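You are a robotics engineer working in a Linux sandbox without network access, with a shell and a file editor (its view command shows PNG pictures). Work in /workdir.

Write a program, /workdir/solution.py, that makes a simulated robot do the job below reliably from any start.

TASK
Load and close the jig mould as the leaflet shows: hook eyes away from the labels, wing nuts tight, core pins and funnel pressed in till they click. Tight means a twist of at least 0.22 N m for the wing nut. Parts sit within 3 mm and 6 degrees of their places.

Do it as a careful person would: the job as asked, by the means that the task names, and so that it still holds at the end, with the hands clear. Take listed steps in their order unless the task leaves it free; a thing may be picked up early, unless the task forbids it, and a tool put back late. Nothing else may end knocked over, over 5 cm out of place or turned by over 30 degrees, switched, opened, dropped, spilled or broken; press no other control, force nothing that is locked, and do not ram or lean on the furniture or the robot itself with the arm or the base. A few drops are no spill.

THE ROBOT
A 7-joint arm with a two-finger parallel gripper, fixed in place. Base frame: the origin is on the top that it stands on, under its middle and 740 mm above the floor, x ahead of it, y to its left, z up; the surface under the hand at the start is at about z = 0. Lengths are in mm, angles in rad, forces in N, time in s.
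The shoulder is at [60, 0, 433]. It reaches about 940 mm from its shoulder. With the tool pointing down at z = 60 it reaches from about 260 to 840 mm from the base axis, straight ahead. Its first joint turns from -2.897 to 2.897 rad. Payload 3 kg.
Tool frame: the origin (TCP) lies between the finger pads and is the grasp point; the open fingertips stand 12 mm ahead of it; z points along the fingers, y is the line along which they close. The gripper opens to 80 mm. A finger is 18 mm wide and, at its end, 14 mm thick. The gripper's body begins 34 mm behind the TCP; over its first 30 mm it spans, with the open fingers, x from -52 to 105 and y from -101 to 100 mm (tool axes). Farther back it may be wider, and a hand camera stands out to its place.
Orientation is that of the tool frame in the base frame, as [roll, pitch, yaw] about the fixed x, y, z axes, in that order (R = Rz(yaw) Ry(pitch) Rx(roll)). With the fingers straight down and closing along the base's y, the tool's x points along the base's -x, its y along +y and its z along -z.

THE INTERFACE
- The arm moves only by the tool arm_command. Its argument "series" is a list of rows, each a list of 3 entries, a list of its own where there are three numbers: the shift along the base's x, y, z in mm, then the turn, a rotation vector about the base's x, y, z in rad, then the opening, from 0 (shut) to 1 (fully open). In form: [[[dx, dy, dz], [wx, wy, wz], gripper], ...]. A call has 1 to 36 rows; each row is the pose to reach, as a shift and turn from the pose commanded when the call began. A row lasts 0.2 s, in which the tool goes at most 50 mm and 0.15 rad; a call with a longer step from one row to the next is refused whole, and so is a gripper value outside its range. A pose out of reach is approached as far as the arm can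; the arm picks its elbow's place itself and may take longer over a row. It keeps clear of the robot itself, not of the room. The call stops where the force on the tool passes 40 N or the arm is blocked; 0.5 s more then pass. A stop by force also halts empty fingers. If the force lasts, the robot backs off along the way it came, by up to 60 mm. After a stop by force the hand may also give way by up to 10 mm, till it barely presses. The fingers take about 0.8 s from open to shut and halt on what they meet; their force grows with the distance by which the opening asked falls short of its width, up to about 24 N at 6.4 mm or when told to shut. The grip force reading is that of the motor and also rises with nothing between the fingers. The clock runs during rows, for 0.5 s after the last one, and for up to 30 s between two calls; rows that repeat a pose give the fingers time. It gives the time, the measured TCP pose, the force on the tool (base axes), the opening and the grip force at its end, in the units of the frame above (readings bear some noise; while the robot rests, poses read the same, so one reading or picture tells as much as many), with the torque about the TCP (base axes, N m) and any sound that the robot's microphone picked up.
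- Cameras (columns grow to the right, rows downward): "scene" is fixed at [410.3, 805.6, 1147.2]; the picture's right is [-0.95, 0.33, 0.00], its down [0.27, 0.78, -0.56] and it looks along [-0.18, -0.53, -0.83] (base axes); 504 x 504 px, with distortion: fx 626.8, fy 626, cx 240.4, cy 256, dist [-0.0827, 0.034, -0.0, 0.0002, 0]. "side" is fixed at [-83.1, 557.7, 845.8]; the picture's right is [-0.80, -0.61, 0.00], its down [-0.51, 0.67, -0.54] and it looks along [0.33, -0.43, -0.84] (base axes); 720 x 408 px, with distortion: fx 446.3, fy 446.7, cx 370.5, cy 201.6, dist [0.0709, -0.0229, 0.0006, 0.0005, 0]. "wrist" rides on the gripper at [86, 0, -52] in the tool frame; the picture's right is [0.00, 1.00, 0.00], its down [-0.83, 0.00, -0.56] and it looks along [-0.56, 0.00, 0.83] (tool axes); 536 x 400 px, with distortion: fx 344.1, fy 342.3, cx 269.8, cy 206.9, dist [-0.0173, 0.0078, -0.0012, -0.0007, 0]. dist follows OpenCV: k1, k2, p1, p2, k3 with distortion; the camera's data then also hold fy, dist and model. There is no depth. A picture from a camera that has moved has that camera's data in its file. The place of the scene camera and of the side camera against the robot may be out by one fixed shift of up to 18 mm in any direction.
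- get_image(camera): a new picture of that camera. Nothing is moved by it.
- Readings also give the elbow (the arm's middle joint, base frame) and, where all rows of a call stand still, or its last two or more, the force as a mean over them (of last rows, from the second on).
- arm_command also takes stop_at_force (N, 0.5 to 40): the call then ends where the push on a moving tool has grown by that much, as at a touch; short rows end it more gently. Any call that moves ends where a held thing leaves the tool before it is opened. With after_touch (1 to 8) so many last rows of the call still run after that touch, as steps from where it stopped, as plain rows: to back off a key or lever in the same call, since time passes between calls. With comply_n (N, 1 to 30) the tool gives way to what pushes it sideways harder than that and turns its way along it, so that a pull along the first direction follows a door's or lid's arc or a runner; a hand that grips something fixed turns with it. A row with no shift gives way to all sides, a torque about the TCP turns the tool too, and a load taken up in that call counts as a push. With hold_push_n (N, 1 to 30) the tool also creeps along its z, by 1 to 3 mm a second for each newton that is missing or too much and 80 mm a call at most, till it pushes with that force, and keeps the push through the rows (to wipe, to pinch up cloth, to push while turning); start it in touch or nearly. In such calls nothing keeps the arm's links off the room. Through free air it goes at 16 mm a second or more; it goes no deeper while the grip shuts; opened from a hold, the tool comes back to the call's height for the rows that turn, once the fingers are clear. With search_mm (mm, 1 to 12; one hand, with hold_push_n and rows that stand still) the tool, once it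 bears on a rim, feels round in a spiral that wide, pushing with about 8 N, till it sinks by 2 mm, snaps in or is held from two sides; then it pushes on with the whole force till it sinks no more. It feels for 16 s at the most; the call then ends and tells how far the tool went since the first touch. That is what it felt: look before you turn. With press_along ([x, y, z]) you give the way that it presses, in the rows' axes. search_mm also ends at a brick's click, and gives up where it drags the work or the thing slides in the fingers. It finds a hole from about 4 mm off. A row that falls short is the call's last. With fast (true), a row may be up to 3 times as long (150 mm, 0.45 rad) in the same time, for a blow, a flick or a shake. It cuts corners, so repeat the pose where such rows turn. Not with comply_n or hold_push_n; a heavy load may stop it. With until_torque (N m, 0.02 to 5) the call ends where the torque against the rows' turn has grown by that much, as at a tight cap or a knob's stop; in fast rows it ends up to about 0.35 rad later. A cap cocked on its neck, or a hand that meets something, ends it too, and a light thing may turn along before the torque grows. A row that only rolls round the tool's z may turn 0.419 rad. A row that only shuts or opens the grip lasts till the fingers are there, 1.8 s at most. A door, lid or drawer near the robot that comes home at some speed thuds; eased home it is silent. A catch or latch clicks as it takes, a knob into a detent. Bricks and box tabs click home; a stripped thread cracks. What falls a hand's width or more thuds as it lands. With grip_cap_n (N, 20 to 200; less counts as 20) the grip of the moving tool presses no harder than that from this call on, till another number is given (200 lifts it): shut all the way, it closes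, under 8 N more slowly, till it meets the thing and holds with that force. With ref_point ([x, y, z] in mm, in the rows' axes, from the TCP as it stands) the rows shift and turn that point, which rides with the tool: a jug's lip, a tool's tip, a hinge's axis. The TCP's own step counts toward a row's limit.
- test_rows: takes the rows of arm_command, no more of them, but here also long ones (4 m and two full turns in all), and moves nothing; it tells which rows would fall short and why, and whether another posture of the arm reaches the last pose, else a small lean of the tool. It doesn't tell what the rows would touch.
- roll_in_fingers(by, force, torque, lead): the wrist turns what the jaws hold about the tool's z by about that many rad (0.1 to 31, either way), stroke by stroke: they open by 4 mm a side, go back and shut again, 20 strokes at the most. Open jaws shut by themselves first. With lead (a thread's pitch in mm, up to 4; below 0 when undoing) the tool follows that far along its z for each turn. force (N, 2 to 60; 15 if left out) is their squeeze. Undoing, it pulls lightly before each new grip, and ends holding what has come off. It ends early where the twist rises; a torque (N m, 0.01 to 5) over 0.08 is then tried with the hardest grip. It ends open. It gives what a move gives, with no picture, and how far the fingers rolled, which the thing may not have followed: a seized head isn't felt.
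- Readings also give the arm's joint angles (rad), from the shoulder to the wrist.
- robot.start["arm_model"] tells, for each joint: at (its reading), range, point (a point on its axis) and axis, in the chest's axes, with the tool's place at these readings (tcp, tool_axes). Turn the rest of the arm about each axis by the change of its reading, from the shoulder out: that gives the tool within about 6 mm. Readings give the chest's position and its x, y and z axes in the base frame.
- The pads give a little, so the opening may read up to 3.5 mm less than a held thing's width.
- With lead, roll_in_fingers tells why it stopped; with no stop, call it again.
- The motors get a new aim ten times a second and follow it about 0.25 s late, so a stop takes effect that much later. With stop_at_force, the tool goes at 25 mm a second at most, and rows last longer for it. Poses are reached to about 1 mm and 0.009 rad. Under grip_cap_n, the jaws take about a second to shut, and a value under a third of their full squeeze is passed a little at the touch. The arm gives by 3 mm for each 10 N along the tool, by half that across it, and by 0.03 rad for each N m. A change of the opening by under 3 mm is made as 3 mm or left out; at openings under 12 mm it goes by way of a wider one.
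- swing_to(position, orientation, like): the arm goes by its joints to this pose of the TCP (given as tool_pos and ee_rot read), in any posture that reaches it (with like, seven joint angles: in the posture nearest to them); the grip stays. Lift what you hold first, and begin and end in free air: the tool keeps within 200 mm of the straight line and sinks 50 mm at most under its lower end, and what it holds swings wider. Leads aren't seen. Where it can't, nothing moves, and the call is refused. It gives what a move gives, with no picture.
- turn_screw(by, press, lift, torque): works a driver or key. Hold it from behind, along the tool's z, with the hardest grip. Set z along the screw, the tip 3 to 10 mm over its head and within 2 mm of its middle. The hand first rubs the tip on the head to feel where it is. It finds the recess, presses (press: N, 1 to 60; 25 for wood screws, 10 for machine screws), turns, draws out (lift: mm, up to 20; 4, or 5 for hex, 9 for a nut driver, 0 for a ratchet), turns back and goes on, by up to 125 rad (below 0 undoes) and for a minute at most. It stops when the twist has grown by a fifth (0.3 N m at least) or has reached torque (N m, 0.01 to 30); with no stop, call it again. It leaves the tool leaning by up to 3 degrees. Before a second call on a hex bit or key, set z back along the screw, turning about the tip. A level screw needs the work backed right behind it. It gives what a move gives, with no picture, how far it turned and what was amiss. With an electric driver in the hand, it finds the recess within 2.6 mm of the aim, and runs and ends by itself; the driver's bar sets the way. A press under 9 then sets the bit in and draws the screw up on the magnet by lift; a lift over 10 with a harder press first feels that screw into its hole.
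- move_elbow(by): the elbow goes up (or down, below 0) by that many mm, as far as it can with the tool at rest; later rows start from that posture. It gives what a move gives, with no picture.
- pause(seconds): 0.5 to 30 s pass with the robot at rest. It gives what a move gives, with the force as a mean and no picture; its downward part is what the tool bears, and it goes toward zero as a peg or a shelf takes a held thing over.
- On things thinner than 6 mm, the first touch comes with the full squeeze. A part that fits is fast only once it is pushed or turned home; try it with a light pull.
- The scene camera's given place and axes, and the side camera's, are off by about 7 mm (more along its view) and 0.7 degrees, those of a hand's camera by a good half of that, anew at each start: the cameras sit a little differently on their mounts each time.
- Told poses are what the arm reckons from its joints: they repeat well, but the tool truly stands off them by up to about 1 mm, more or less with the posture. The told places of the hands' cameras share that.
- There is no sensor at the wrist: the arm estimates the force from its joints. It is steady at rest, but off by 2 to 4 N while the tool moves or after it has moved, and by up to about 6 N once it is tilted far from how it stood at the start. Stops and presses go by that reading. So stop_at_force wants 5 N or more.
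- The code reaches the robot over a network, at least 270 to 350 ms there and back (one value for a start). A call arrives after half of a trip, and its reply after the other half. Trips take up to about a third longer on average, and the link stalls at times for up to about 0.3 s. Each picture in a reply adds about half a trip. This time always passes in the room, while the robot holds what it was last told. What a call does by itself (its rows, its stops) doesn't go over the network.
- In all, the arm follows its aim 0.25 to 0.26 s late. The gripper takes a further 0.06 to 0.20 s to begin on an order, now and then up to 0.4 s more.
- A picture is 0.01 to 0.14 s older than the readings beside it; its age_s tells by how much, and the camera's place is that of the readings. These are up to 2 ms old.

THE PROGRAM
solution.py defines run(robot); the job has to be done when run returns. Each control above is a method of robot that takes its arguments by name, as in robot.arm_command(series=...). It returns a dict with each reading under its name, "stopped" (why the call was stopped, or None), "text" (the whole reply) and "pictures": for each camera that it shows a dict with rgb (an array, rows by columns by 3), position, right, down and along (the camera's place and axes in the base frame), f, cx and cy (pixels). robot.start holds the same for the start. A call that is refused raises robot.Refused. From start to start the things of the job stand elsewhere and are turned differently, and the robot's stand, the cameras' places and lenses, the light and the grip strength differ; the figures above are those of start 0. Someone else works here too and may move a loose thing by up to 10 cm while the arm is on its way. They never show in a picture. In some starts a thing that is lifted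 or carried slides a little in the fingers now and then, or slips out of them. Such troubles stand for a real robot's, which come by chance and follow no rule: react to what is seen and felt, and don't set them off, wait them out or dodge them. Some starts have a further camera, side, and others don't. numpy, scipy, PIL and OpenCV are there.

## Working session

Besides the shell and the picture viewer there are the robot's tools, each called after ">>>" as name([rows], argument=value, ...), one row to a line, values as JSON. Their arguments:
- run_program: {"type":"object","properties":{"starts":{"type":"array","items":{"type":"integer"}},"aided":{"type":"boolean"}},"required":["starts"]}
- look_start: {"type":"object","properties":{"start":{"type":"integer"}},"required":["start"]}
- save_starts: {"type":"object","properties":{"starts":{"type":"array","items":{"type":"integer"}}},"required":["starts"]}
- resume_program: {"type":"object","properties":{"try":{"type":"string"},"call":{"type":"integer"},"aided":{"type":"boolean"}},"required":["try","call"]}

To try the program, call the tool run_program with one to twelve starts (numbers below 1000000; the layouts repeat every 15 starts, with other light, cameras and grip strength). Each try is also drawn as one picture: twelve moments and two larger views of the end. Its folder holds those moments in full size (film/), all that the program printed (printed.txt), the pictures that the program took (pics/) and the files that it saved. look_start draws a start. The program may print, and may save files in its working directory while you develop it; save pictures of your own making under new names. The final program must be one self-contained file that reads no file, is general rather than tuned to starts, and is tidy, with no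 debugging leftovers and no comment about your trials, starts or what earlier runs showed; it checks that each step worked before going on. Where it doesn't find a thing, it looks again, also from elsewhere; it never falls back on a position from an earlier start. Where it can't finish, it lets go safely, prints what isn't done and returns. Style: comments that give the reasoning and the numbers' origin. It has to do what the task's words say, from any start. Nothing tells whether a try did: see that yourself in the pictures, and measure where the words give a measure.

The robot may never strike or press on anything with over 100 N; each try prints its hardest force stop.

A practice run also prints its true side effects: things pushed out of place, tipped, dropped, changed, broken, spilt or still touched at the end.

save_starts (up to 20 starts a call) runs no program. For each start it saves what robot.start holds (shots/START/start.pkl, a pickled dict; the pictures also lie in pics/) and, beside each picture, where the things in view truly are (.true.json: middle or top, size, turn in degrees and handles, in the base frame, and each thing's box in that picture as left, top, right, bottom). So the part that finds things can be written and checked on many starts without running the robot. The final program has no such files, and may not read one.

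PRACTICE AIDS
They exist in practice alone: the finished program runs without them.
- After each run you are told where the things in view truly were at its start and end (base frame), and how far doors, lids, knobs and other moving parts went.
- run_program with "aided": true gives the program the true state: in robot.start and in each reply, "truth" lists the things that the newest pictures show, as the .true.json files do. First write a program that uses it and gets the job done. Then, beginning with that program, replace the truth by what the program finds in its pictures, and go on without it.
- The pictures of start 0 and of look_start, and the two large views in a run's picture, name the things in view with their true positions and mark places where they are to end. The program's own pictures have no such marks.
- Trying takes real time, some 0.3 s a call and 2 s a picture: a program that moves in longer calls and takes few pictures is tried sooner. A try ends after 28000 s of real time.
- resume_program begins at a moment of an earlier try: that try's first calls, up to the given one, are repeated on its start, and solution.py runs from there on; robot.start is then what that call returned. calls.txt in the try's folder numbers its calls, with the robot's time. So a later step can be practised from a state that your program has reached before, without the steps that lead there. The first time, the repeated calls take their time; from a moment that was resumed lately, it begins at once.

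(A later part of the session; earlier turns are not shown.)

```bash
cd /workdir && cat src/d_arm.py src/a_geometry.py
```

```text
# ----------------------------------------------------------------------------------------------
# The arm
# ----------------------------------------------------------------------------------------------

class Chain:
    """The arm's joints. The controller follows a path with the least joint motion, and so does this."""

    def __init__(self, start):
        model, chest = start["arm_model"], np.array(start["chest position"])
        self.zero = np.array(model["at"])
        self.low, self.high = np.array(model["range"]).T
        self.points, self.axes = np.array(model["point"]) + chest, unit(model["axis"])
        self.tcp, self.tool = np.array(model["tcp"]) + chest, np.array(model["tool_axes"]).T

    def forward(self, joints):
        """For each posture: the tool's place and axes, the Jacobian (m, rad) and the joints' places."""
        rotation, shift = np.tile(np.eye(3), (len(joints), 1, 1)), np.zeros((len(joints), 3))
        points, axes = [], []
        for point, axis, angle in zip(self.points, self.axes, (joints - self.zero).T):
            points.append(rotation @ point + shift)
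            axes.append(rotation @ axis)
            rotation = rotation @ Rotation.from_rotvec(angle[:, None] * axis).as_matrix()
            shift = points[-1] - rotation @ point
        tcp, points, axes = rotation @ self.tcp + shift, np.stack(points, 1), np.stack(axes, 1)
        jacobian = np.concatenate([np.cross(axes, tcp[:, None] - points) / 1000, axes], 2).transpose(0, 2, 1)
        return tcp, rotation @ self.tool, jacobian, points

    def follow(self, joints, path):
        """The postures at the path's end and the worst strain on the way, for each first posture."""
        joints = np.atleast_2d(joints).astype(float)
        worst = np.zeros(len(joints))
        for place in path:
            for _ in range(3):
                tcp, rotation, jacobian, points = self.forward(joints)
                spin = Rotation.from_matrix(place[:3, :3] @ rotation.transpose(0, 2, 1)).as_rotvec()
                error = np.c_[(place[:3, 3] - tcp) / 1000, spin]
                across = jacobian.transpose(0, 2, 1)
                joints = joints + (across @ np.linalg.solve(jacobian @ across + 1e-4 * np.eye(6), error[..., None]))[..., 0]
            worst = np.maximum(worst, self.strain(joints, points) + 9 * (np.abs(error).max(1) > 0.015))
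        return joints, worst

    def strain(self, joints, points):
        """0 for an easy posture, 1 and more with a joint at its end or the elbow swung down low."""
        room = np.minimum(joints - self.low, self.high - joints) - 0.03
        wanted = np.array([0.4, 0.3, 0.4, 0.15, 0.3, 0.2, 0.4])
        return np.maximum((1 - room / wanted).clip(0).max(1) ** 2, (620 - points[:, 3, 2]).clip(0) ** 2 / 220 ** 2)

    def alternatives(self, joints, place):
        """Two chains of postures, one each way, that leave the tool where it is."""
        postures = np.array([joints, joints], float)
        way = np.array([[1.0], [-1.0]]) * np.linalg.svd(self.forward(postures[:1])[2])[2][0, -1]
        chains, alive = ([], []), [True, True]
        limit = max(1, self.follow(joints, [place])[1][0])
        for _ in range(40):
            free = np.linalg.svd(self.forward(postures)[2])[2][:, -1]
            way = free * np.sign((free * way).sum(1, keepdims=True))
            postures, strain = self.follow(postures + 0.15 * way, [place])
            for side in (0, 1):
                alive[side] = alive[side] and strain[side] < limit
                if alive[side]:
                    chains[side].append(postures[side])
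        return chains


class Arm:
    """Moves the tool. Every move counts from where the tool is measured to be."""

    def __init__(self, robot):
        self.robot, self.chain, self.reading = robot, Chain(robot.start), robot.start
        self.opening = min(80.0, self.width)
        self.clicked = False  # whether the microphone has heard something snap in
        self.error = np.zeros(3)  # of the told place, up to 1 mm; the latest picture's data tell it

    @property
    def place(self):
        result = pose(*self.reading["tool_pos"] + self.error)
        result[:3, :3] = Rotation.from_euler("xyz", self.reading["ee_rot"]).as_matrix()
        return result

    @property
    def height(self):
        return self.place[2, 3]

    @property
    def width(self):
        return self.reading["width"]

    @property
    def joints(self):
        return np.array(self.reading["joint angles"])

    def rows(self, poses):
        rows, start, last = [], self.place, np.zeros(3)
        for place in poses:
            spin = turn_between(start, place)
            last = min((spin, spin - 2 * PI * unit(spin)), key=lambda v: np.linalg.norm(v - last))
            shift = place[:3, 3] - start[:3, 3]
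            shift = np.round(shift) if place is poses[-1] else shift  # the arm moves in whole millimetres
            rows.append([shift.tolist(), last.tolist(), self.opening / 80])
        return rows

    def command(self, poses, **options):
        """One call with a row for each pose. Tells whether it was stopped."""
        self.reading = self.robot.arm_command(series=self.rows(poses), **options)
        self.clicked |= any(sound in self.reading["text"].partition("heard")[2] for sound in ("snap", "click"))
        return bool(self.reading["stopped"])

    def reaches(self, path):
        """Ask the robot whether it can follow the path from where it stands."""
        poses = between(self.place, path, 45)
        stride = len(poses) // 36 + 1
        reply = self.robot.test_rows(series=self.rows(poses[::-stride][::-1]))
        return "would fall short" not in reply["text"]

    def go(self, *path, step=40):
        """Move through free air, step mm in each row of 0.2 s."""
        poses = between(self.place, path, step)
        for first in range(0, len(poses), 22):  # 22 rows stay under half a turn
            part = poses[first:first + 22]
            stopped = self.command(part)
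            if not stopped and distance(self.place, part[-1]) > 2:  # the arm had been sprung by a push
                stopped = self.command(between(self.place, part[-1:], step)[:22])
            if stopped:
                raise Trouble("the arm " + self.reading["stopped"].partition(";")[0])
            if distance(self.place, part[-1]) > 4:
                raise FellShort("the arm did not get there")

    def rise(self, z, step=20):
        """Go straight up; where the reach ends, go on aslant towards the middle of the arm's range."""
        if self.height < z - 1:
            try:
                self.go(at_height(self.place, z), step=step)
            except FellShort:
                radius, azimuth = to_polar(self.place)[:2]
                aside = 45 * np.sign(450 - radius) * np.array([np.cos(azimuth), np.sin(azimuth)])
                self.go(shifted(at_height(self.place, z), *aside), step=step)

    def trim(self, goal):
        """Correct the pose, unless it is within half of the arm's steps of 1 mm and 0.0087 rad."""
        spin = np.round(0.95 * turn_between(self.place, goal) / 0.0087) * 0.0087
        if not spin.any() and np.abs(goal - self.place)[:3, 3].max() < 0.56:
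            return False
        trimmed = turn(spin) @ self.place
        trimmed[:3, 3] = goal[:3, 3]
        self.go(trimmed, step=10)
        return True

    def feel(self, goal, step=1.6, force=6):
        """Go straight to the goal unless something is touched, and tell whether it was.

        A touch on something rigid peaks at about 14 N for each mm of the row's length.
        """
        poses = between(self.place, [goal], step)
        return any(self.command(poses[first:first + 36], stop_at_force=force) for first in range(0, len(poses), 36))

    def lower(self, z, step=1.6, force=6):
        return self.feel(at_height(self.place, z), step, force)

    def press(self, force, rows, path=(), **options):
        """Push downwards with that force for so many rows, then along the path."""
        self.command([self.place] * rows + list(path), hold_push_n=force, press_along=[0, 0, -1], **options)

    def ease(self):
        """Take the push off slowly, so that nothing springs: the arm gives 0.3 mm for each newton."""
        if self.reading["force"][2] > 5:
            self.command(between(self.place, [shifted(self.place, z=0.3 * (self.reading["force"][2] - 2))], 2))

    def grip(self, opening):
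        self.opening = float(np.clip(opening, 0, 80))
        self.command([self.place])
        return self.width

    def swing(self, postures):
        """Go through other postures at the same tool pose, in steps that keep the tool within 5 mm."""
        position, angles = list(self.reading["tool_pos"]), list(self.reading["ee_rot"])
        for posture in postures[::-5][::-1]:
            try:
                self.reading = self.robot.swing_to(position=position, orientation=angles, like=posture.tolist())
            except self.robot.Refused:
                return

    def relax(self):
        """With a joint at its end, take an easier posture at the same tool pose."""
        def strain(postures):
            return self.chain.follow(postures, [self.place])[1][0]

        if strain(self.joints) > 0.85:
            swings = [chain[:k + 1] for chain in self.chain.alternatives(self.joints, self.place) for k in range(len(chain))]
            self.swing(min(swings, key=lambda swing: strain(swing[-1]) + 0.02 * len(swing), default=[]))

    def routes(self, start, joints, goal, then, clear):
        """Ways from start to goal after which the poses `then` are in reach, the easiest first.

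        Each is (cost, first leg, change of posture, second leg, last posture). Close to its column the
        arm must hold its wrist outwards, far away inwards; about 350 mm out the forearm is upright and
        either is possible, so the posture is changed there.
        """
        here, there = to_polar(start), to_polar(goal)
        rest = between(goal, then, 40)
        found = []

        def leg(a, b):
            """Close to the column the hand has no room to turn: it then goes straight out and straight in."""
            corners = [a, *(np.r_[max(end[0], 280), end[1:]] for end in (a, b)), b]
            ways = arc(a, b), [place for ends in zip(corners, corners[1:]) for place in arc(*ends)]
            return next((way for way in ways if clear(way)), None)

        for way in (0, 1):
            change = wrapped(there[3] - here[3])
            there[3] = here[3] + change - way * 2 * PI * np.sign(change)
            effort = 0.05 * abs(there[3] - here[3])
            direct = leg(here, there)
            if direct:
                end, strain = self.chain.follow(joints, direct + rest)
                found.append((strain[0] + effort, strain[0], direct, [], [], end[0]))
                if found[-1][0] < 0.3:
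                    break
            for radius in (350, 270):
                middle = np.r_[radius, (here + there)[1:4] / 2, 0, 0]
                first, second = leg(here, middle), leg(middle, there)
                if not first or not second:
                    continue
                halfway, first_strain = self.chain.follow(joints, first)
                if first_strain[0] >= 1:
                    continue
                chains = self.chain.alternatives(halfway[0], first[-1])
                swings = [[]] + [chain[:k + 1] for chain in chains for k in range(1, len(chain), 2)]
                ends, strains = self.chain.follow([(swing or halfway)[-1] for swing in swings], second + rest)
                for swing, end, strain in zip(swings, ends, np.maximum(strains, first_strain[0])):
                    found.append((strain + effort + 0.15 + 0.01 * len(swing), strain, first, swing, second, end))
        # The last joint's range is lopsided: with the fifth wound the other way, little of it is left.
        found.sort(key=lambda route: route[0] + 0.2 * max(0, route[-1][4] - 0.5))
        return [route[:1] + route[2:] for route in found if route[1] < 1]

    def travel(self, goal, then, clear, step=40):
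        """Take the easiest route that the robot itself finds in reach; plan anew if it ends in a poor posture."""
        for _ in range(3):
            self.relax()
            routes = self.routes(self.place, self.joints, goal, then, clear)[:6]
            route = next((route for route in routes if self.reaches(route[1] + ([] if route[2] else route[3] + list(then)))), None)
            if route is None:
                break
            _, first, swing, second, _ = route
            try:
                self.go(*first, step=step)
                self.swing(swing)
                if not swing or self.reaches(second + list(then)):
                    self.go(*second, step=step)
                    if not then or self.reaches(then):
                        return
            except FellShort:
                continue
        raise NoWay("no way to that pose")


"""Load and close the jig mould.

The leaflet's order is kept: inserts, hooks, dowels, cover, washers, wing nuts, core pins, funnel.

Everything is measured with the wrist camera, by fitting the edges of the parts' shapes to its
pictures. A part is measured from close by before it is gripped, then again in the fingers together
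with the mould, and a third time in its place after it was let go. Lengths are in mm, angles in rad,
forces in N. A pose is a 4 x 4 matrix in the robot's base frame unless its name says otherwise.
"""
import contextlib
import itertools

import cv2
import numpy as np
from scipy.ndimage import map_coordinates
from scipy.spatial.transform import Rotation

PI = np.pi
inverse = np.linalg.inv


class Trouble(Exception):
    """A step did not work out; the caller may try it again or give up."""


class NoWay(Trouble):
    """The arm cannot get to a pose."""


class FellShort(NoWay):
    """The arm's reach has ended on its way."""


class Lost(Trouble):
    """A thing is not where it was thought to be."""


# ----------------------------------------------------------------------------------------------
# Poses and boxes
# ----------------------------------------------------------------------------------------------

DOWN = np.diag([-1.0, 1.0, -1.0, 1.0])  # the tool with its fingers down and its camera towards -x
AXIS = np.array([60.0, 0.0])  # where the arm's first joint stands


def pose(x=0.0, y=0.0, z=0.0, yaw=0.0):
    c, s = np.cos(yaw), np.sin(yaw)
    return np.array([[c, -s, 0, x], [s, c, 0, y], [0, 0, 1, z], [0, 0, 0, 1.0]])


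def turn(vector):
    """The pose that turns by a rotation vector."""
    result = np.eye(4)
    result[:3, :3] = cv2.Rodrigues(np.array(vector, float))[0]
    return result


def hand(x, y, z, yaw, lean=0.0):
    """A tool pose; at yaw 0 the camera is on the -x side, and a lean over 0 lifts the camera."""
    return pose(x, y, z, yaw) @ DOWN @ turn([0, lean, 0])


def shifted(place, x=0.0, y=0.0, z=0.0):
    """The pose moved along the base's axes."""
    return pose(x, y, z) @ place


def at_height(place, z):
    return shifted(place, z=z - place[2, 3])


def spun(place, angle):
    """The pose turned about the upright through its own origin."""
    return pose(*place[:3, 3], angle) @ pose(*-place[:3, 3]) @ place


def apply(place, points):
    return np.asarray(points, float) @ place[:3, :3].T + place[:3, 3]


def yaw_of(place):
    """The heading, taken from the y axis, which a lean of the hand leaves level."""
    return np.arctan2(-place[0, 1], place[1, 1])


def tilt_of(place):
    return np.arccos(min(1.0, abs(place[2, 2])))


def turn_between(a, b):
    return Rotation.from_matrix(b[:3, :3] @ a[:3, :3].T).as_rotvec()


def distance(a, b):
    return np.linalg.norm(a[:3, 3] - b[:3, 3])


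def wrapped(angle):
    return (angle + PI) % (2 * PI) - PI


def unit(vectors):
    vectors = np.asarray(vectors, float)
    return vectors / np.maximum(np.linalg.norm(vectors, axis=-1, keepdims=True), 1e-9)


def between(start, path, step, step_angle=0.13):
    """Poses along straight lines through the path, at most step mm and step_angle rad apart."""
    poses = []
    for end in path:
        spin, shift = turn_between(start, end), end[:3, 3] - start[:3, 3]
        count = int(np.ceil(max(np.linalg.norm(shift) / step, np.linalg.norm(spin) / step_angle, 1)))
        for share in np.arange(1, count + 1) / count:
            poses.append(turn(spin * share) @ start)
            poses[-1][:3, 3] = start[:3, 3] + shift * share
        start = end
    return poses


def to_polar(place):
    """Radius and azimuth about the arm's axis, height, yaw, and the tilt about the tool's x and y."""
    x, y = place[:2, 3] - AXIS
    tipping = np.cross([0, 0, -1.0], place[:3, 2])
    tipping = unit(tipping) * np.arccos(np.clip(-place[2, 2], -1, 1))
    upright = turn(-tipping) @ place
    return np.r_[np.hypot(x, y), np.arctan2(y, x), place[2, 3], yaw_of(upright), (tipping @ upright[:3, :3])[:2]]


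def from_polar(values):
    radius, azimuth, z, yaw, roll, lean = values
    x, y = AXIS + radius * np.array([np.cos(azimuth), np.sin(azimuth)])
    return pose(x, y, z, yaw) @ DOWN @ turn([roll, lean, 0])


def arc(start, end):
    """Poses between two polar ones: the way leads round the robot, not through it."""
    change = np.abs(end - start)
    length = np.linalg.norm([change[0], change[1] * max(start[0], end[0]), change[2]])
    count = int(np.ceil(max(length / 40, np.linalg.norm(change[3:]) / 0.12, 1)))
    return [from_polar(start + (end - start) * k / count) for k in range(1, count + 1)]


def boxes(*spans):
    """Boxes from (x0, x1, y0, y1, z0, z1), each as four rows: middle, then three half edges."""
    spans = np.array(spans, float).reshape(-1, 3, 2)
    return np.concatenate([spans.mean(2)[:, None], np.diff(spans) / 2 * np.eye(3)], 1)


def moved(place, solids):
    result = solids @ place[:3, :3].T
    result[:, 0] += place[:3, 3]
    return result


def corners_of(solids):
    """The eight corners of each box."""
    return solids[:, None, 0] + np.array(list(itertools.product((-1, 1), repeat=3))) @ solids[:, 1:]


def lowest(place, solids):
    return corners_of(moved(place, solids))[..., 2].min()


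def gap(first, second):
    """The least distance between two sets of boxes (a lower bound, by separating axes)."""
    if not len(first) or not len(second):
        return np.inf
    sizes = [np.linalg.norm(solids[:, 1:], axis=(1, 2)) for solids in (first, second)]
    rough = np.linalg.norm(first[:, None, 0] - second[None, :, 0], axis=2) - sizes[0][:, None] - sizes[1]
    i, j = np.nonzero(rough <= max(rough.min(), 30))
    a, b = first[i], second[j]
    axes = unit(np.concatenate([a[:, 1:], b[:, 1:], np.cross(a[:, 1:, None], b[:, None, 1:]).reshape(-1, 9, 3)], 1))
    reach = np.abs(axes @ np.concatenate([a[:, 1:], b[:, 1:]], 1).transpose(0, 2, 1)).sum(2)
    apart = np.abs(np.einsum("nak,nk->na", axes, a[:, 0] - b[:, 0])) - reach
    return np.where(reach > 1e-3, apart, -np.inf).max(1).min()
```

```bash
cd /workdir && cat src/b_shapes.py
```

```text
# ----------------------------------------------------------------------------------------------
# The shapes of the things, measured in pictures of them. The origin is under a thing's middle;
# on the mould, x runs along the row of pockets and y away from the labels.
# ----------------------------------------------------------------------------------------------

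def line(start, end, step=4.0):
    """Samples of an edge, each as a point and a direction. Corners are left out: they are blurred."""
    start, end = np.array(start, float), np.array(end, float)
    count = max(1, round(np.linalg.norm(end - start) / step))
    shares = (np.arange(count)[:, None] + 0.5) / count
    return np.c_[start + (end - start) * shares, np.tile(unit(end - start), (count, 1))]


def outline(corners, z, step=4.0):
    return np.vstack([line((*a, z), (*b, z), step) for a, b in zip(corners, corners[1:])])


def rectangle(x0, x1, y0, y1, z, step=4.0):
    return outline([(x0, y0), (x1, y0), (x1, y1), (x0, y1), (x0, y0)], z, step)


def circle(x, y, z, radius, count=16, first=0.0, last=2 * PI):
    angles = first + (np.arange(count) + 0.5) * (last - first) / count
    c, s = np.cos(angles), np.sin(angles)
    return np.c_[x + radius * c, y + radius * s, 0 * c + z, -s, c, 0 * c]


def ring(radius, z, x=0.0, y=0.0, count=8):
    return circle(x, y, z, radius, count)[:, :3]


def dots(xs, ys, zs):
    return np.array(list(itertools.product(xs, ys, np.atleast_1d(zs))), float)


class Shape:
    """Sharp edges, and the solid blocks, upright rounds (x, y, radius, z0, z1) and wire of a thing."""

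    def __init__(self, edges=(), blocks=(), rounds=(), wire=None, bounds=None):
        self.edges = np.vstack([np.zeros((0, 6)), *edges])
        self.blocks, self.rounds, self.wire = np.reshape(blocks, (-1, 6)), np.reshape(rounds, (-1, 5)), wire
        solids = [*self.blocks, *[(x - r, x + r, y - r, y + r, z0, z1) for x, y, r, z0, z1 in self.rounds]]
        self.boxes = boxes(*solids) if bounds is None else bounds
        corners = corners_of(self.boxes).reshape(-1, 3)
        self.top, self.middle = corners[:, 2].max(), (corners.min(0) + corners.max(0)) / 2
        self.size = np.ptp(corners, axis=0).max() / 2
        rims = [circle(x, y, z, radius)[:, :3] for x, y, radius, *ends in self.rounds for z in ends]
        self.hull = np.vstack([self.edges[:, :3], *rims]) if len(self.rounds) else corners

    def foot(self, place):
        """The height of the lowest point when the thing has that pose."""
        return apply(place, self.hull)[:, 2].min()

    def contours(self, eye):
        """The sharp edges, and the outlines of the round pieces as seen from the eye."""
        edges = [self.edges]
        for x, y, radius, z0, z1 in self.rounds:
            away = np.hypot(eye[0] - x, eye[1] - y)
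            if away > 2 * radius:
                for angle in np.arctan2(eye[1] - y, eye[0] - x) + np.arccos(radius / away) * np.array([-1, 1]):
                    side = x + radius * np.cos(angle), y + radius * np.sin(angle)
                    edges.append(line((*side, z0 + 1.5), (*side, z1 - 1.5), 2.5))
        if self.wire is not None:
            aside = WIRE_RADIUS * unit(np.cross(self.wire[:, 3:], eye - self.wire[:, :3]))
            edges += [self.wire + np.c_[side * aside, 0 * aside] for side in (-1, 1)]
        return np.vstack(edges)

    def hides(self, points, eye, margin):
        """Which points lie behind the thing, grown by the margin, as seen from the eye."""
        ray = eye - points
        ray[np.abs(ray) < 1e-6] = 1e-6
        hidden = np.zeros(len(points), bool)
        for block in self.blocks:
            a, b = (block[::2] - margin - points) / ray, (block[1::2] + margin - points) / ray
            hidden |= np.minimum(a, b).max(1).clip(0) < np.maximum(a, b).min(1).clip(None, 1)
        for x, y, radius, z0, z1 in self.rounds:
            a, b = (z0 - margin - points[:, 2]) / ray[:, 2], (z1 + margin - points[:, 2]) / ray[:, 2]
            first, last = np.minimum(a, b).clip(0), np.maximum(a, b).clip(None, 1)
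            nearest = (((x, y) - points[:, :2]) * ray[:, :2]).sum(1) / (ray[:, :2] ** 2).sum(1)
            closest = points[:, :2] + np.clip(nearest, first, last)[:, None] * ray[:, :2]
            hidden |= (first < last) & (np.linalg.norm(closest - (x, y), axis=1) < radius + margin)
        return hidden


POCKETS = (-72.0, -24.0, 24.0, 72.0)
ENDS = (-113.0, 113.0)  # x of the studs and of the dowels
STUD_Y, DOWEL_Y, LABEL_Y, BOSS_Y = -20.0, 24.0, -45.0, -10.0
PIN_X, PIN_Y = -5.0, 23.2  # a core pin's hole, from the middle of its pocket
WIRE_RADIUS = 1.0

BASE = Shape([rectangle(-130, 130, -52, 52, 26, 6)]
             + [rectangle(x - 16.65, x + 16.65, -36.6, 36.6, 26, 8) for x in POCKETS]
             + [rectangle(x - 17.9, x + 17.9, -50.5, -39.3, 26, 7) for x in POCKETS]
             + [circle(x, DOWEL_Y, 26, 6.25) for x in ENDS],
             [(-130, 130, -52, 52, 0, 26)], [(x, STUD_Y, 3.9, 26, 63) for x in ENDS])
INSERT = Shape([outline([(side * x, y) for x, y in corners], 18, 3) for side in (-1, 1) for corners in
                ([(0, -36), (16, -36), (16, -3), (11.7, -3), (11.7, -31.8), (0, -31.8)],
                 [(0, 36), (16, 36), (16, 15), (11.7, 15), (11.7, 29.2), (0, 29.2)])]
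               + [circle(0, -20, 18, 5.7), rectangle(-16, 16, -36, 36, 0, 3.5)]
               + [line((x, y, 0), (x, y, 18), 2) for x in (-16, 16) for y in (-36, 36)],
               [(-16, 16, -36, 36, 0, 15), (-16, 16, -36, -31.8, 0, 18), (-16, 16, 29.2, 36, 0, 18)],
               bounds=boxes((-16, 16, -36, -3, 0, 18), (-16, 16, 15, 36, 0, 18), (-16, 16, -36, 36, 0, 9)))
HOOK = Shape(wire=np.vstack([line((-9, 26, 1.1), (-9, -16.5, 1.1), 2.5), circle(0, -16.5, 1.1, 9, 12, PI, 2 * PI),
                             line((9, -16.5, 1.1), (8.4, -10, 1.1), 2.5), line((-8, 27, 1.1), (2, 27, 1.1), 1.2),
                             circle(5.9, 27, 1.1, 2.9, 10, -2.4, 2.4)]), bounds=boxes((-10, 10, -26.5, 30.5, 0, 2.2)))
DOWEL = Shape([circle(0, 0, 40, 4.5), circle(0, 0, 38.5, 6), circle(0, 0, 1.3, 6, 24)], rounds=[(0, 0, 6, 1.3, 38.5)],
              bounds=boxes((-6, 6, -6, 6, 0, 40)))
COVER = Shape([rectangle(-130, 130, -38, 38, 10, 5), circle(0, BOSS_Y, 31, 16, 20), circle(0, BOSS_Y, 31, 6.2, 10),
               circle(0, BOSS_Y, 10, 16, 20)]
              + [circle(x, y, 10, r) for x in ENDS for y, r in ((DOWEL_Y, 6.26), (STUD_Y, 4.67))]
              + [circle(x + PIN_X, PIN_Y, 10, 1.95, 8) for x in POCKETS],
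              [(-130, 130, -38, 38, 0, 10)], [(0, BOSS_Y, 16, 10, 31)])
WASHER = Shape([circle(0, 0, 8, 10.35, 28), circle(0, 0, 8, 5.3, 20), circle(0, 0, 0.5, 11, 28)], rounds=[(0, 0, 11, 0, 7.5)])
WING = [(8, 1.7), (11.7, 2), (18.9, 10), (18.9, 18), (16, 21), (10.8, 20.5), (7, 11)]  # its outline, as (x, z)
NUT = Shape([circle(0, 0, 11, 7.3, 28), circle(0, 0, 11, 5.2, 20), circle(0, 0, 0.5, 8, 28)]
            + [line((side * x0, y, z0), (side * x1, y, z1), 3) for side in (-1, 1) for y in (-2, 2)
               for (x0, z0), (x1, z1) in zip(WING, WING[1:])]
            + [line((side * x, -1.5, z), (side * x, 1.5, z), 1.5) for side in (-1, 1) for x, z in WING[1:-1]],
            [(*sorted((side * x0, side * x1)), -2, 2, z0, z1) for side in (-1, 1) for x0, x1, z0, z1 in
             ((7, 12, 2, 12), (10, 19, 10, 18), (11, 16, 6.5, 20.6))],
            [(0, 0, 8, 0, 10.5)], bounds=boxes((-19, 19, -2, 2, 0, 21), (-8, 8, -8, 8, 0, 11)))
# The origins of the pin and of the funnel are under their heads, where their stems begin.
PIN = Shape([circle(0, 0, 15, 6.3, 24), circle(0, 0, 14.3, 7, 24), circle(0, 0, 0.3, 7, 24), circle(0, 0, -9, 1.8, 8)],
            rounds=[(0, 0, 7, 0, 14.3), (0, 0, 2, -9, 0)])
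FUNNEL = Shape([circle(0, 0, 20, 15, 28), circle(0, 0, 20, 12.35, 24), circle(0, 0, 0.3, 15, 28)],
               rounds=[(0, 0, 15, 0, 19.5), (0, 0, 6, -9.5, 0)])
RACK = Shape([rectangle(-88, 88, -30, -8, 18, 6), rectangle(-88, 88, 21, 34, 18, 6)],
             bounds=boxes((-88, 88, -30, -8, 0, 18), (-88, 88, 21, 34, 0, 18), (-88, 88, -30, 34, 0, 6)))
HOLDER = Shape(blocks=[(-94, 94, -50, 50, 0, 15)])  # a little less than the block that the pins, dowels and funnel wait in
SLOPE = np.array([0, np.sin(PI / 6), np.cos(PI / 6)])  # the leaflet leans back by 30 degrees
LEAFLET = Shape([line((-208, 0, 1), (208, 0, 1), 8)]
                + [line((x, 0, 1), (x, 0, 1) + 150 * SLOPE, 5) for x in (-208, 208)],
                bounds=np.array([[153 * SLOPE, (212, 0, 0), 155 * SLOPE, np.cross((2, 0, 0), SLOPE)],
                                 *boxes(*[(-212, 212, y, 180, 0, 1.7 * y) for y in (30, 60, 90, 120)])]))


def fingers(opening):
    """The fingers in the tool's frame. The edges are those of their faces towards the camera."""
    edges, blocks = [], []
    for side in (-1, 1):
        y = side * opening / 2
        edges += [line((8.75, y + side * out, 7), (8.75, y + side * out, -6), 1.3) for out in (9.4, 14.25)]
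        edges.append(line((8.75, y + side * 2, 9.3), (8.75, y + side * 9, 9.3), 0.7))
        blocks += [(-9, 9, *sorted((y, y + side * 14.5)), -8, 10),
                   (-10.5, 10.5, *sorted((y + side * 4, y + side * 27)), -34, -6)]
    return Shape(edges, blocks)


class Kind:
    """A sort of thing, and how to know it by its colours.

    It waits at `height`, looks the same after a turn of `period` (0 if it is round) and is sought on
    a lattice of `step`. `rings` and `patches` are (tint, points); the rings lie round one upright, so
    they can be checked before the thing's turn is known.
    """

    def __init__(self, name, shape, height, period, step, rings, patches=()):
        self.name, self.shape, self.height, self.period, self.step = name, shape, height, period, step
        self.rings, self.patches, self.pivot = list(rings), list(patches), rings[0][1].mean(0) * (1, 1, 0)
        self.radius = np.linalg.norm(shape.contours(np.array([0, 0, 1e3]))[:, :2] - self.pivot[:2], axis=1).max()


INSERT_TINTS = ("red", "blue", "yellow", "green")
KINDS = {kind.name: kind for kind in [
    Kind("mould base", BASE, 0, 2 * PI, 7, [("grey", ring(4, 26))],
         [("grey", dots((-122, 122), (-44, 0, 44), 26)), ("grey", dots((-72, -24, 24, 72), (44,), 26)),
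          ("not grey", dots([x + aside for x in POCKETS for aside in (-13, 13)], (LABEL_Y,), 26)),
          ("grey", dots((-48, 0, 48), (LABEL_Y,), 26))]),
    Kind("cover", COVER, 0, 2 * PI, 4, [("dark", ring(11, 31, y=BOSS_Y)), ("grey", ring(11, 31, y=BOSS_Y)),
                                        ("not dark", ring(50, 10, y=BOSS_Y))],
         [("grey", dots((-123, -70, 70, 123), (-32, 0, 32), 10)), ("not grey", dots((-142, 142), (-25, 0, 25), 0))]),
    *[Kind(tint + " insert", INSERT, 0, 2 * PI, 2, [("grey", ring(2, 18, y=-20, count=4)), (tint, ring(11, 18, y=-20))],
           [(tint, dots((-12, 12), (0, 16, 32), 18))]) for tint in INSERT_TINTS],
    Kind("hook", HOOK, 18.3, 2 * PI, 1.3, [("thin", dots((0,), (-25.5,), 1.1)), ("wood", ring(16, 1.1, y=-25.5))],
         [("thin", HOOK.wire[17:29:2, :3]), ("thin", dots((-5, 0, 3, 8), (27,), 1.1)),
          ("thin", dots((-9,), (-14, -10, 4, 14, 22, 25), 1.1)), ("not thin", dots((-13.5, -4.5), (-15, 5, 14, 22), 1.1))]),
    Kind("dowel", DOWEL, 7, 0, 1.5, [("grey", ring(2.5, 40)), ("wood", ring(16, 40, count=12))]),
    Kind("washer", WASHER, 0, 0, 1.5, [("yellow", ring(7.7, 8, count=12)), ("wood", ring(19, 4, count=12))]),
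    Kind("wing nut", NUT, 0, PI, 1.5, [("not wood", ring(6, 11, count=12)), ("wood", ring(27, 10, count=12))],
         [("steel", np.vstack([ring(6, 11), dots((-15, -13, 13, 15), (0,), 19)]))]),
    Kind("core pin", PIN, 18, 0, 1.5, [("grey", ring(4.5, 15)), ("white", ring(4.5, 15)), ("wood", ring(19, 10, count=12))]),
    Kind("funnel", FUNNEL, 18, 0, 2, [("orange", ring(12, 20, count=12)), ("not orange", ring(25, 18, count=12))]),
    Kind("leaflet", LEAFLET, 0, 2 * PI, 8, [("grey", dots((0,), (4,), 7))],
         [("wood", dots((-200, -160, 160, 200), (-8,), 0)), ("grey", dots((-199, -100, 100, 199), (4,), 7)),
          ("grey", np.vstack([dots((-199, -100, 0, 100, 199), (up / 2,), up * 0.87) for up in (50, 100)])),
          ("not grey", np.vstack([dots((-220, 220), (0,), 0), dots((-220, 220), (15,), 26)]))]),
]}


# How a part may come to rest after a fall, as (its pose, the turn after which that looks the same).
ON_SIDE, ON_END, ON_HEAD = turn([0, PI / 2, 0]), turn([PI / 2, 0, 0]), turn([0, PI, 0])
UPRIGHT, ROUND = (np.eye(4), 2 * PI), (np.eye(4), 0)
# For each part: the tint that sets it off from the table, and its ways to rest.
FALLEN = {
    **{tint + " insert": (tint, [UPRIGHT, (ON_HEAD, PI), *[(rest, 2 * PI) for rest in (ON_SIDE, ON_SIDE.T, ON_END, ON_END.T)]])
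       for tint in INSERT_TINTS},
    "hook": ("thin", [UPRIGHT, (ON_HEAD, 2 * PI)]),
    "dowel": ("pale", [ROUND, (ON_SIDE, PI)]),
    "cover": ("grey", [UPRIGHT]),
    "washer": ("yellow", [ROUND, (ON_SIDE, PI)]),
    "wing nut": ("pale", [(np.eye(4), PI), (ON_END, 2 * PI)]),
    "core pin": ("pale", [ROUND, (ON_SIDE, 2 * PI), (ON_HEAD, 0)]),
    "funnel": ("orange", [ROUND, (ON_SIDE, 2 * PI), (ON_HEAD, 0)]),
}
```

```bash
cd /workdir && cat src/c_vision.py
```

```text
# ----------------------------------------------------------------------------------------------
# Seeing
# ----------------------------------------------------------------------------------------------

def orientation_maps(image, weak):
    """Cosine and sine of twice the gradient's direction, faded out for gradients under `weak`."""
    gx, gy = (cv2.Sobel(image, cv2.CV_32F, *order, scale=0.125) for order in ((1, 0), (0, 1)))
    xx, yy, xy = (gx * gx).mean(2), (gy * gy).mean(2), (gx * gy).mean(2)
    return np.dstack([xx - yy, 2 * xy]) / (xx + yy + weak ** 2)[..., None]


def adjusted(place, change):
    """The pose shifted (mm) and turned (rad) along and about its own axes."""
    return place @ pose(*change[:3]) @ turn(change[3:])


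def nudged(place, change):
    """The pose shifted and turned along and about the base's axes through its origin."""
    return pose(*place[:3, 3] + change[:3]) @ turn(change[3:]) @ pose(*-place[:3, 3]) @ place


# Tints as log(red / green) and log(blue / green) less those of the table's wood, and their spread.
TINTS = {"wood": (0.03, 0.0, 0.14), "grey": (-0.15, 0.27, 0.11), "steel": (-0.12, 0.21, 0.11), "red": (0.8, 0.22, 0.28),
         "blue": (-0.55, 0.85, 0.3), "yellow": (0.05, -0.48, 0.19), "green": (-0.63, -0.5, 0.28),
         "orange": (0.7, -0.25, 0.3)}


def chroma(image):
    return image[..., ::2] - image[..., 1:2]


class View:
    """A picture of the wrist camera. `things` are those that may hide something in it."""

    def __init__(self, picture, tool, opening, mount, wood, things=()):
        self.picture, self.tool, self.camera = picture, tool, tool @ mount
        self.opening, self.wood, self.things, self.maps = opening, wood, list(things), {}
        # On a log scale an edge is as strong in the shade as in the light.
        self.image = cv2.GaussianBlur(np.log(picture["rgb"].astype(np.float32) + 14), (0, 0), 0.7)
        self.size = np.array(self.image.shape[1::-1])

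    def middle(self):
        """The spot on the table that the camera looks at."""
        return self.camera[:2, 3] - self.camera[:2, 2] * self.camera[2, 3] / self.camera[2, 2]

    def pixels(self, points):
        local = (points - self.camera[:3, 3]) @ self.camera[:3, :3]
        x, y = (local[..., :2] / np.maximum(local[..., 2:], 10)).T
        k1, k2, p1, p2, _ = self.picture["dist"]
        r = np.minimum(x * x + y * y, 2)
        scale = 1 + k1 * r + k2 * r * r
        u, v = x * scale + 2 * p1 * x * y + p2 * (r + 2 * x * x), y * scale + p1 * (r + 2 * y * y) + 2 * p2 * x * y
        return np.array([self.picture["f"] * u + self.picture["cx"], self.picture["fy"] * v + self.picture["cy"]]).T

    def shows(self, points, but=None):
        """Which points are in the picture and not behind the fingers or a thing other than `but`."""
        pixels = self.pixels(points)
        shown = ((pixels > 3) & (pixels < self.size - 4)).all(1)
        blockers = [(thing.shape, thing.place, 0.3) for thing in self.things if thing is not but]
        if but != "fingers":
            blockers.append((fingers(self.opening), self.tool, 0.8))
        for shape, place, margin in blockers:
            back = inverse(place)
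            shown &= ~shape.hides(apply(back, points), apply(back, self.camera[:3, 3]), margin)
        return shown

    def own_edges(self, shape, place):
        """The shape's edges that it does not hide itself."""
        eye = apply(inverse(place), self.camera[:3, 3])
        edges = shape.contours(eye)
        return edges[~shape.hides(edges[:, :3], eye, -0.45)]

    def visible_edges(self, shape, place, but=None):
        edges = self.own_edges(shape, place)
        return edges[self.shows(apply(place, edges[:, :3]), but)]

    def project(self, edges, places):
        """Pixels and unit normals of edge samples, for one pose or many."""
        rotations = np.swapaxes(places[..., :3, :3], -1, -2)
        points = edges[:, :3] @ rotations + places[..., None, :3, 3]
        pixels = self.pixels(points)
        along = unit(self.pixels(points + 0.1 * edges[:, 3:] @ rotations) - pixels)
        return pixels, along[..., ::-1] * (-1, 1)

    def sample(self, image, pixels):
        return np.stack([map_coordinates(image[..., k], [pixels[..., 1], pixels[..., 0]], order=1, mode="nearest")
                         for k in range(image.shape[2])], -1)

    def colour(self, points):
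        """The median colour at those of the points that can be seen, or None."""
        points = points[self.shows(points)]
        return np.median(self.sample(self.image, self.pixels(points)), 0) if len(points) else None

    def nearness(self, red, blue, spread):
        return np.exp(-0.5 * np.square((chroma(self.image) - self.wood - (red, blue)) / spread).sum(2))

    def paint(self, image, place, solids, value):
        for corners in corners_of(moved(place, solids)):
            if ((corners - self.camera[:3, 3]) @ self.camera[:3, 2]).min() > 10:
                cv2.fillConvexPoly(image, cv2.convexHull(self.pixels(corners).astype(np.int32)), value)

    def tinted(self, tint):
        """A map of how well each pixel has the tint, from 0 to 1; the fingers' pixels count as 0.4."""
        if tint not in self.maps:
            light = self.image.mean(2)
            if tint.startswith("not "):
                result = 1 - self.tinted(tint[4:])
            elif tint == "thin":  # darker than what lies on both sides of it
                result = cv2.morphologyEx(light, cv2.MORPH_BLACKHAT, np.ones((11, 11))) / 0.3 - 0.2
            elif tint == "dark":
                result = (np.median(light) - light) / 0.4 - 0.6
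            elif tint == "pale":  # white or steel; where known things stand, it tells nothing
                result = self.tinted("not wood") * self.nearness(*TINTS["steel"][:2], 0.3)
                for thing in self.things:
                    self.paint(result, thing.place, thing.shape.boxes, 0.35)
            elif tint == "white":
                result = (light - cv2.medianBlur((40 * light).astype(np.uint8), 81) / 40) / 0.25
            else:
                result = self.nearness(*TINTS[tint])
            result = np.clip(result, 0, 1).astype(np.float32)
            self.paint(result, self.tool, fingers(self.opening).boxes, 0.4)
            result[[0, -1]], result[:, [0, -1]] = 0.4, 0.4  # so does all that is outside the picture
            self.maps[tint] = result
        return self.maps[tint]

    def likeness(self, patch, spots):
        """For each (x, y, z, yaw), the share of the patch's points that have its tint."""
        tint, (x, y, z), shares = patch[0], patch[1].T, []
        for part in np.array_split(spots, len(spots) // 5000 + 1):  # in parts, to spare the memory
            c, s = np.cos(part[:, 3:]), np.sin(part[:, 3:])
            points = part[:, None, :3] + np.stack([c * x - s * y, s * x + c * y, 0 * c + z], 2)
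            pixels = np.clip(self.pixels(points).round().astype(int), 0, self.size - 1)
            shares.append(self.tinted(tint)[pixels[..., 1], pixels[..., 0]].mean(1))
        return np.concatenate(shares)

    def search(self, kind, height, middle, reach, heading=None, most=6):
        """Things of a kind that stand at that height within reach of the middle, as (score, pose)."""
        steps = np.arange(-(reach // kind.step), reach // kind.step + 1) * kind.step
        x, y = (grid.ravel() for grid in np.meshgrid(steps, steps))
        pivot = apply(pose(*middle[:2], height, heading or 0.0), kind.pivot)
        spots = np.c_[pivot[0] + x, pivot[1] + y, 0 * x + height, 0 * x][np.hypot(x, y) <= reach]
        pixels = self.pixels(spots[:, :3] + (0, 0, kind.rings[0][1][0, 2]))
        spots = spots[((pixels > 0) & (pixels < self.size)).all(1)]
        yaw_step = min(0.2, 1.2 * kind.step / kind.radius)
        if not kind.period:
            yaws = np.zeros(1)
        elif heading is None:
            yaws = np.arange(0, kind.period, yaw_step)
        else:
            yaws = heading + np.arange(-0.4, 0.41, yaw_step)
        scores, patches = np.ones(len(spots)), kind.rings + kind.patches
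        for number, (tint, points) in enumerate(patches):
            if number == len(kind.rings):
                spots, scores = np.repeat(spots, len(yaws), 0), np.repeat(scores, len(yaws))
                spots[:, 3] = np.resize(yaws, len(spots))
            share = self.likeness((tint, points - kind.pivot), spots)
            spots, scores = spots[share > 0.42], (scores * share ** (1 / len(patches)))[share > 0.42]
        found = []
        while len(spots) and len(found) < most:
            best = spots[np.argmax(scores)]
            close = np.linalg.norm(spots[:, :2] - best[:2], axis=1) < max(6, 3 * kind.step)
            if kind.period:
                close &= np.abs(wrapped((spots[:, 3] - best[3]) * 2 * PI / kind.period)) < 1
            order = np.argsort(-scores[close])[:300]
            places = np.array([pose(*spot) @ pose(*-kind.pivot) for spot in spots[close][order]])
            edges = self.visible_edges(kind.shape, places[0])
            if len(edges) >= 6:
                place = places[np.argmax(scores[close][order] + self.agreement(edges, places, 1.5))]
                place, support = self.fit(kind.shape, place, [5, 5, 0, 0, 0, 0.1 * bool(kind.period)])
                shown = len(self.visible_edges(kind.shape, place)) / len(self.own_edges(kind.shape, place))
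                found.append((scores.max() * support * shown ** 0.5, place))
            spots, scores = spots[~close], scores[~close]
        return sorted(found, key=lambda sighting: -sighting[0])

    def silhouette(self, shape, place):
        """Points in the thing's frame that are seen inside its outline, and others just outside of it."""
        if shape.wire is not None:
            return shape.wire[::2, :3], shape.wire[::4, :3] * (1.4, 1.15, 1)
        eye, steps = apply(inverse(place), self.camera[:3, 3]), np.linspace(-1.3, 1.3, 21) * shape.size
        points = shape.middle + dots(steps, steps, 0)[:, :2] @ np.linalg.svd([eye - shape.middle])[2][1:]
        inner, near, far = (shape.hides(2 * points - eye, eye, margin) for margin in (-0.5, 0.7, max(4, shape.size / 6)))
        return points[inner], points[far & ~near]

    def suits(self, name, place, places, blur, count):
        """For poses near the given one: how well a part's edges and tint suit the picture, at up to `count` points each."""
        shape, tint = KINDS[name].shape, FALLEN[name][0]
        edges, inner, outer = (part[::len(part) // count + 1] for part in (self.own_edges(shape, place), *self.silhouette(shape, place)))

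        def share(points, places):
            pixels = self.pixels(points @ places[:, :3, :3].transpose(0, 2, 1) + places[:, None, :3, 3])
            pixels = np.clip(pixels.round().astype(int), 0, self.size - 1)
            return self.tinted(tint)[pixels[..., 1], pixels[..., 0]].mean(1)

        scores = share(inner, places)
        some = scores > 0.3
        if some.any():
            scores[some] = self.agreement(edges, places[some], blur) + 0.5 * (scores[some] - share(outer, places[some]))
        return scores * some

    def glimpses(self, name, rest, period, height, middle, reach):
        """The few poses in which a fallen part, resting so at that height, suits the picture best."""
        shape = KINDS[name].shape
        step = 1.5 if shape is HOOK else max(2.5, shape.size / 25)
        rest = shifted(rest, *-apply(rest, shape.middle)[:2], height - shape.foot(rest))
        spots = dots(*(np.arange(at - reach, at + reach, step) for at in middle[:2]), apply(rest, shape.middle)[2] + 3)
        spots = spots[self.shows(spots)] * (1, 1, 0)
        likely = self.likeness((FALLEN[name][0], apply(rest, shape.middle) + ring(min(6, shape.size), 0)), np.c_[spots, spots[:, 2]])
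        spots = spots[(likely > 0.2) | (shape is HOOK)]
        yaws, found = np.arange(0, period or 1e-3, min(0.3, 1.4 * step / shape.size)), []
        scores = np.zeros((len(yaws), len(spots)))
        for k, yaw in enumerate(yaws if len(spots) else ()):
            places = np.tile(pose(yaw=yaw) @ rest, (len(spots), 1, 1))
            places[:, :3, 3] += spots
            scores[k] = self.suits(name, pose(*middle[:2], 0, yaw) @ rest, places, 2.5, 24)
        while scores.any() and len(found) < 4:
            k, best = np.unravel_index(scores.argmax(), scores.shape)
            found.append(pose(*spots[best], yaws[k]) @ rest)
            scores[np.ix_(np.abs(wrapped(yaws - yaws[k])) < 1, np.linalg.norm(spots - spots[best], axis=1) < 9)] = 0
        return found

    def locate(self, shape, place, reach, twist, doubt, but=None):
        """By edges alone, the pose within reach and twist of the given one; also gives the support."""
        step, size = max(1, reach / 12), np.abs(shape.boxes[:, :, :2]).max()
        steps = np.arange(-reach, reach + 0.1, step)
        yaws = np.linspace(-twist, twist, 2 * int(twist * size / step / 1.5) + 1) if twist else [0]
        places = np.array([pose(x, y) @ turned for turned in (spun(place, yaw) for yaw in yaws) for x in steps for y in steps])
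        edges = self.visible_edges(shape, place, but)
        if len(edges) < 6:
            return place, 0.0
        scores = self.agreement(edges[::len(edges) // 90 + 1], places, 1.5 * step)
        scores -= 0.002 * np.linalg.norm((places - place)[:, :2, 3], axis=1)  # where the edges leave it open, it has stayed
        guesses = places[np.argsort(-scores)[:12:4]]
        fits = [self.fit(shape, guess, doubt, but) if step < 1.5 else
                self.locate(shape, guess, 2 * step, min(twist, 2 * step / size), doubt, but) for guess in guesses]
        return max(fits, key=lambda fit: fit[1])

    def agreement(self, edges, places, blur):
        """For each pose, how well the picture's edges agree with the given ones: from -1 to 1."""
        if blur not in self.maps:
            self.maps[blur] = cv2.GaussianBlur(orientation_maps(self.image, 0.025), (0, 0), blur)
        scores = []
        for part in np.array_split(places, len(places) // 1000 + 1):
            pixels, normals = self.project(edges, part)
            c, s = self.sample(self.maps[blur], pixels).T
            nx, ny = normals.T
            inside = ((pixels > 0) & (pixels < self.size - 1)).all(-1).T
            scores.append(((c * (nx * nx - ny * ny) + s * 2 * nx * ny) * inside).mean(0))
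        return np.concatenate(scores)

    def match(self, edges, place, reach):
        """For each sample the picture's edge within reach px across it: pixels, normals and weights."""
        pixels, normals = self.project(edges, place)
        offsets = np.arange(-reach - 1, reach + 1.01, 0.5)
        strip = pixels[:, None, None] + offsets[:, None] * normals[:, None, None]
        strip = strip + np.array([-1.2, 0, 1.2])[:, None, None] * (normals[:, ::-1] * (1, -1))[:, None, None]
        # Edges are put half way up in the picture's own scale; the log would pull them to the dark side.
        profile = np.exp(self.sample(self.image, strip)).mean(1)
        slope = np.linalg.norm(profile[:, 2:] - profile[:, :-2], axis=2) / profile.mean((1, 2))[:, None] / 3 ** 0.5
        before, here, after, offsets = slope[:, :-2], slope[:, 1:-1], slope[:, 2:], offsets[2:-2]
        peaks = here * ((here >= before) & (here >= after))
        best = np.arange(len(edges)), np.argmax(peaks * np.exp(-0.5 * (offsets / reach) ** 2), 1)
        bend = np.minimum(before[best] - 2 * here[best] + after[best], -1e-6)
        offset = offsets[best[1]] + np.clip(0.25 * (before[best] - after[best]) / bend, -0.25, 0.25)
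        return pixels + offset[:, None] * normals, normals, peaks[best] ** 2 / (peaks[best] ** 2 + 0.03 ** 2)

    def fit(self, shape, place, doubt, but=None):
        """The pose that fits the picture's edges best, and the share of them that it explains.

        `doubt` tells by how much the given pose may be off along and about the base's axes.
        """
        change, support = fit_edges([(self, shape, lambda change: nudged(place, change), but)], doubt, (4, 2.5, 1.5, 1.5))
        return nudged(place, change), support[0]


def fit_edges(sights, doubt, reaches):
    """The changes, each about as large as its doubt, that lay shapes' edges on those of pictures.

    A sight is (view, shape, the shape's pose as a function of the changes, the thing that it is).
    Also gives the share of each sight's edges that is explained.
    """
    doubt = np.maximum(doubt, 1e-6)
    change, support = np.zeros(len(doubt)), np.zeros(len(sights))
    trials = np.vstack([change, np.diag(0.01 * doubt)])
    for reach in reaches:
        matches = {}
        for k, (view, shape, placing, but) in enumerate(sights):
            edges = view.visible_edges(shape, placing(change), but)
            if len(edges) >= 6:
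                matches[k] = edges, *view.match(edges, placing(change), reach)
        support[:] = 0
        for _ in range(3):
            # In units of the doubt the prior has the weight 1, like an edge that is good to 1 px.
            normal, pull = np.eye(len(doubt)), change / doubt
            for k, (edges, targets, normals, weights) in matches.items():
                view, _, placing, _ = sights[k]
                pixels = view.project(edges, np.array([placing(change + trial) for trial in trials]))[0]
                misses = ((pixels - targets) * normals).sum(2)
                slopes, trust = (misses[1:] - misses[0]) / 0.01, weights / (1 + (misses[0] / (reach / 3)) ** 2)
                normal, pull = normal + slopes * trust @ slopes.T, pull + slopes * trust @ misses[0]
                support[k] = np.mean(weights * (np.abs(misses[0]) < 1.0))
            change = change - doubt * np.linalg.solve(normal, pull)
    return change, support


def settle(name, place, views, changes, blur):
    """Of the shifts and turns about a part's middle, the one that suits the views best: (score, pose)."""
    places = np.tile(place, (len(changes), 1, 1))
    places[:, :3, :3] = Rotation.from_rotvec(changes[:, 3:]).as_matrix() @ place[:3, :3]
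    places[:, :3, 3] += changes[:, :3] + (place[:3, :3] - places[:, :3, :3]) @ KINDS[name].shape.middle
    scores = np.mean([view.suits(name, place, places, blur, 60) for view in views], 0)
    return scores.max(), places[scores.argmax()]


def refine(name, place, views, spread):
    """A random search, in narrowing rounds, for the pose that suits the views best."""
    random = np.random.default_rng(0)
    for share, blur in ((1, 2.5), (0.7, 2.5), (0.4, 1.5), (0.2, 1.5), (0.1, 1.5)):
        changes = share * np.array(spread) * random.normal(size=(100 + 60 * np.count_nonzero(spread), 6))
        changes[0] = 0
        score, place = settle(name, place, views, changes, blur)
    return score, place


def seek_fallen(name, views, middle, reach):
    """The poses at which a fallen part may lie, as (score, pose), the surest first.

    One picture gives a line of sight, the others the distance along it. A part is taken to lie level,
    and on the table, unless it suits the pictures clearly better tilted or higher up.
    """
    shape, guesses, found = KINDS[name].shape, [], []
    for view, (rest, period), height in itertools.product(views[:2], FALLEN[name][1], (0, 22, 44)):
        for place in view.glimpses(name, rest, period, height, middle, reach):
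            sight = view.camera[:3, 3] - apply(place, shape.middle)
            ups = np.arange(-14, 15, 1.5)[:, None] if height else np.zeros((1, 1))
            guesses.append(settle(name, place, views, np.c_[ups * sight / sight[2], 0 * ups * sight], 2.5))
    places = []
    for _, place in sorted(guesses, key=lambda guess: -guess[0]):
        if len(places) < 12 and not any(np.abs((place - other)[:3] * (10, 10, 10, 1)).max() < 4 for other in places):
            places.append(place)
    tilt, spin = min(0.2, 6 / shape.size), min(0.2, 2.5 / shape.size)
    for place in places:
        up = abs(shape.foot(place)) > 0.01
        level = refine(name, place, views, [1.5, 1.5, 2 * up, 0, 0, spin])
        for (score, place), doubt in ((level, 0.03 * up), (refine(name, level[1], views, [1.5, 1.5, 3, tilt, tilt, spin]), 0.09)):
            shown = np.mean([len(view.visible_edges(shape, place)) / len(view.own_edges(shape, place)) for view in views])
            if shape.foot(place) > -2.5:
                found.append((score * shown ** 0.3 - doubt, place))
    return sorted(found, key=lambda sighting: -sighting[0])


def calibrate(views, mount, landmarks=()):
    """The camera's true pose on the hand, from the fingers and from (shape, pose) seen in many views.

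    The told pose may be out by some 4 mm, more along the view, and by 0.007 rad. The fingers fix the
    shift; things further off, seen from several sides, fix the turn.
    """
    def seen(view, change):
        return view.camera @ inverse(view.tool @ adjusted(mount, change))

    def darkness(view, mounts, outs, zs):
        ys = [side * (view.opening / 2 + out) for side in (-1, 1) for out in outs]
        points = np.array([(8.75, y, z, 1) for y in ys for z in zs]) @ (view.camera @ inverse(mounts)).transpose(0, 2, 1)
        return -view.sample(view.image, view.pixels(points[..., :3])).mean((1, 2))

    if not landmarks:  # a first guess: the pads are dark up to their white bands and down to their tips
        shifts = itertools.product(np.arange(-9, 9.1), np.arange(-9, 9.1), range(-14, 15, 2))
        mounts = np.array([mount @ pose(*shift) for shift in shifts])
        mount = mounts[np.argmax(sum(darkness(view, mounts, [8.4], (-3, 1, 5)) - darkness(view, mounts, [10.4], (-3, 1, 5))
                                     + darkness(view, mounts, (3, 7), [8]) - darkness(view, mounts, (3, 7), [10.6])
                                     for view in views))]
    sights = []
    for view in views:
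        view.camera = view.tool @ mount
        sights.append((view, fingers(view.opening), lambda c, v=view: seen(v, c[:6]) @ v.tool, "fingers"))
        sights += [(view, shape, lambda c, v=view, k=6 + 3 * k, p=place: seen(v, c[:6]) @ p @ pose(c[k], c[k + 1], 0, c[k + 2]),
                    None) for k, (shape, place) in enumerate(landmarks)]
    change, support = fit_edges(sights, [3, 3, 3, 0.005, 0.005, 0.005] + [3, 3, 0.01] * len(landmarks), (6, 4, 3, 2, 1.5, 1.5))
    if support.max() < 0.5:
        raise Trouble("the fingers are not seen well enough to calibrate the camera")
    for view in views:
        view.camera, view.maps = view.tool @ adjusted(mount, change[:6]), {}
    return adjusted(mount, change[:6])
```

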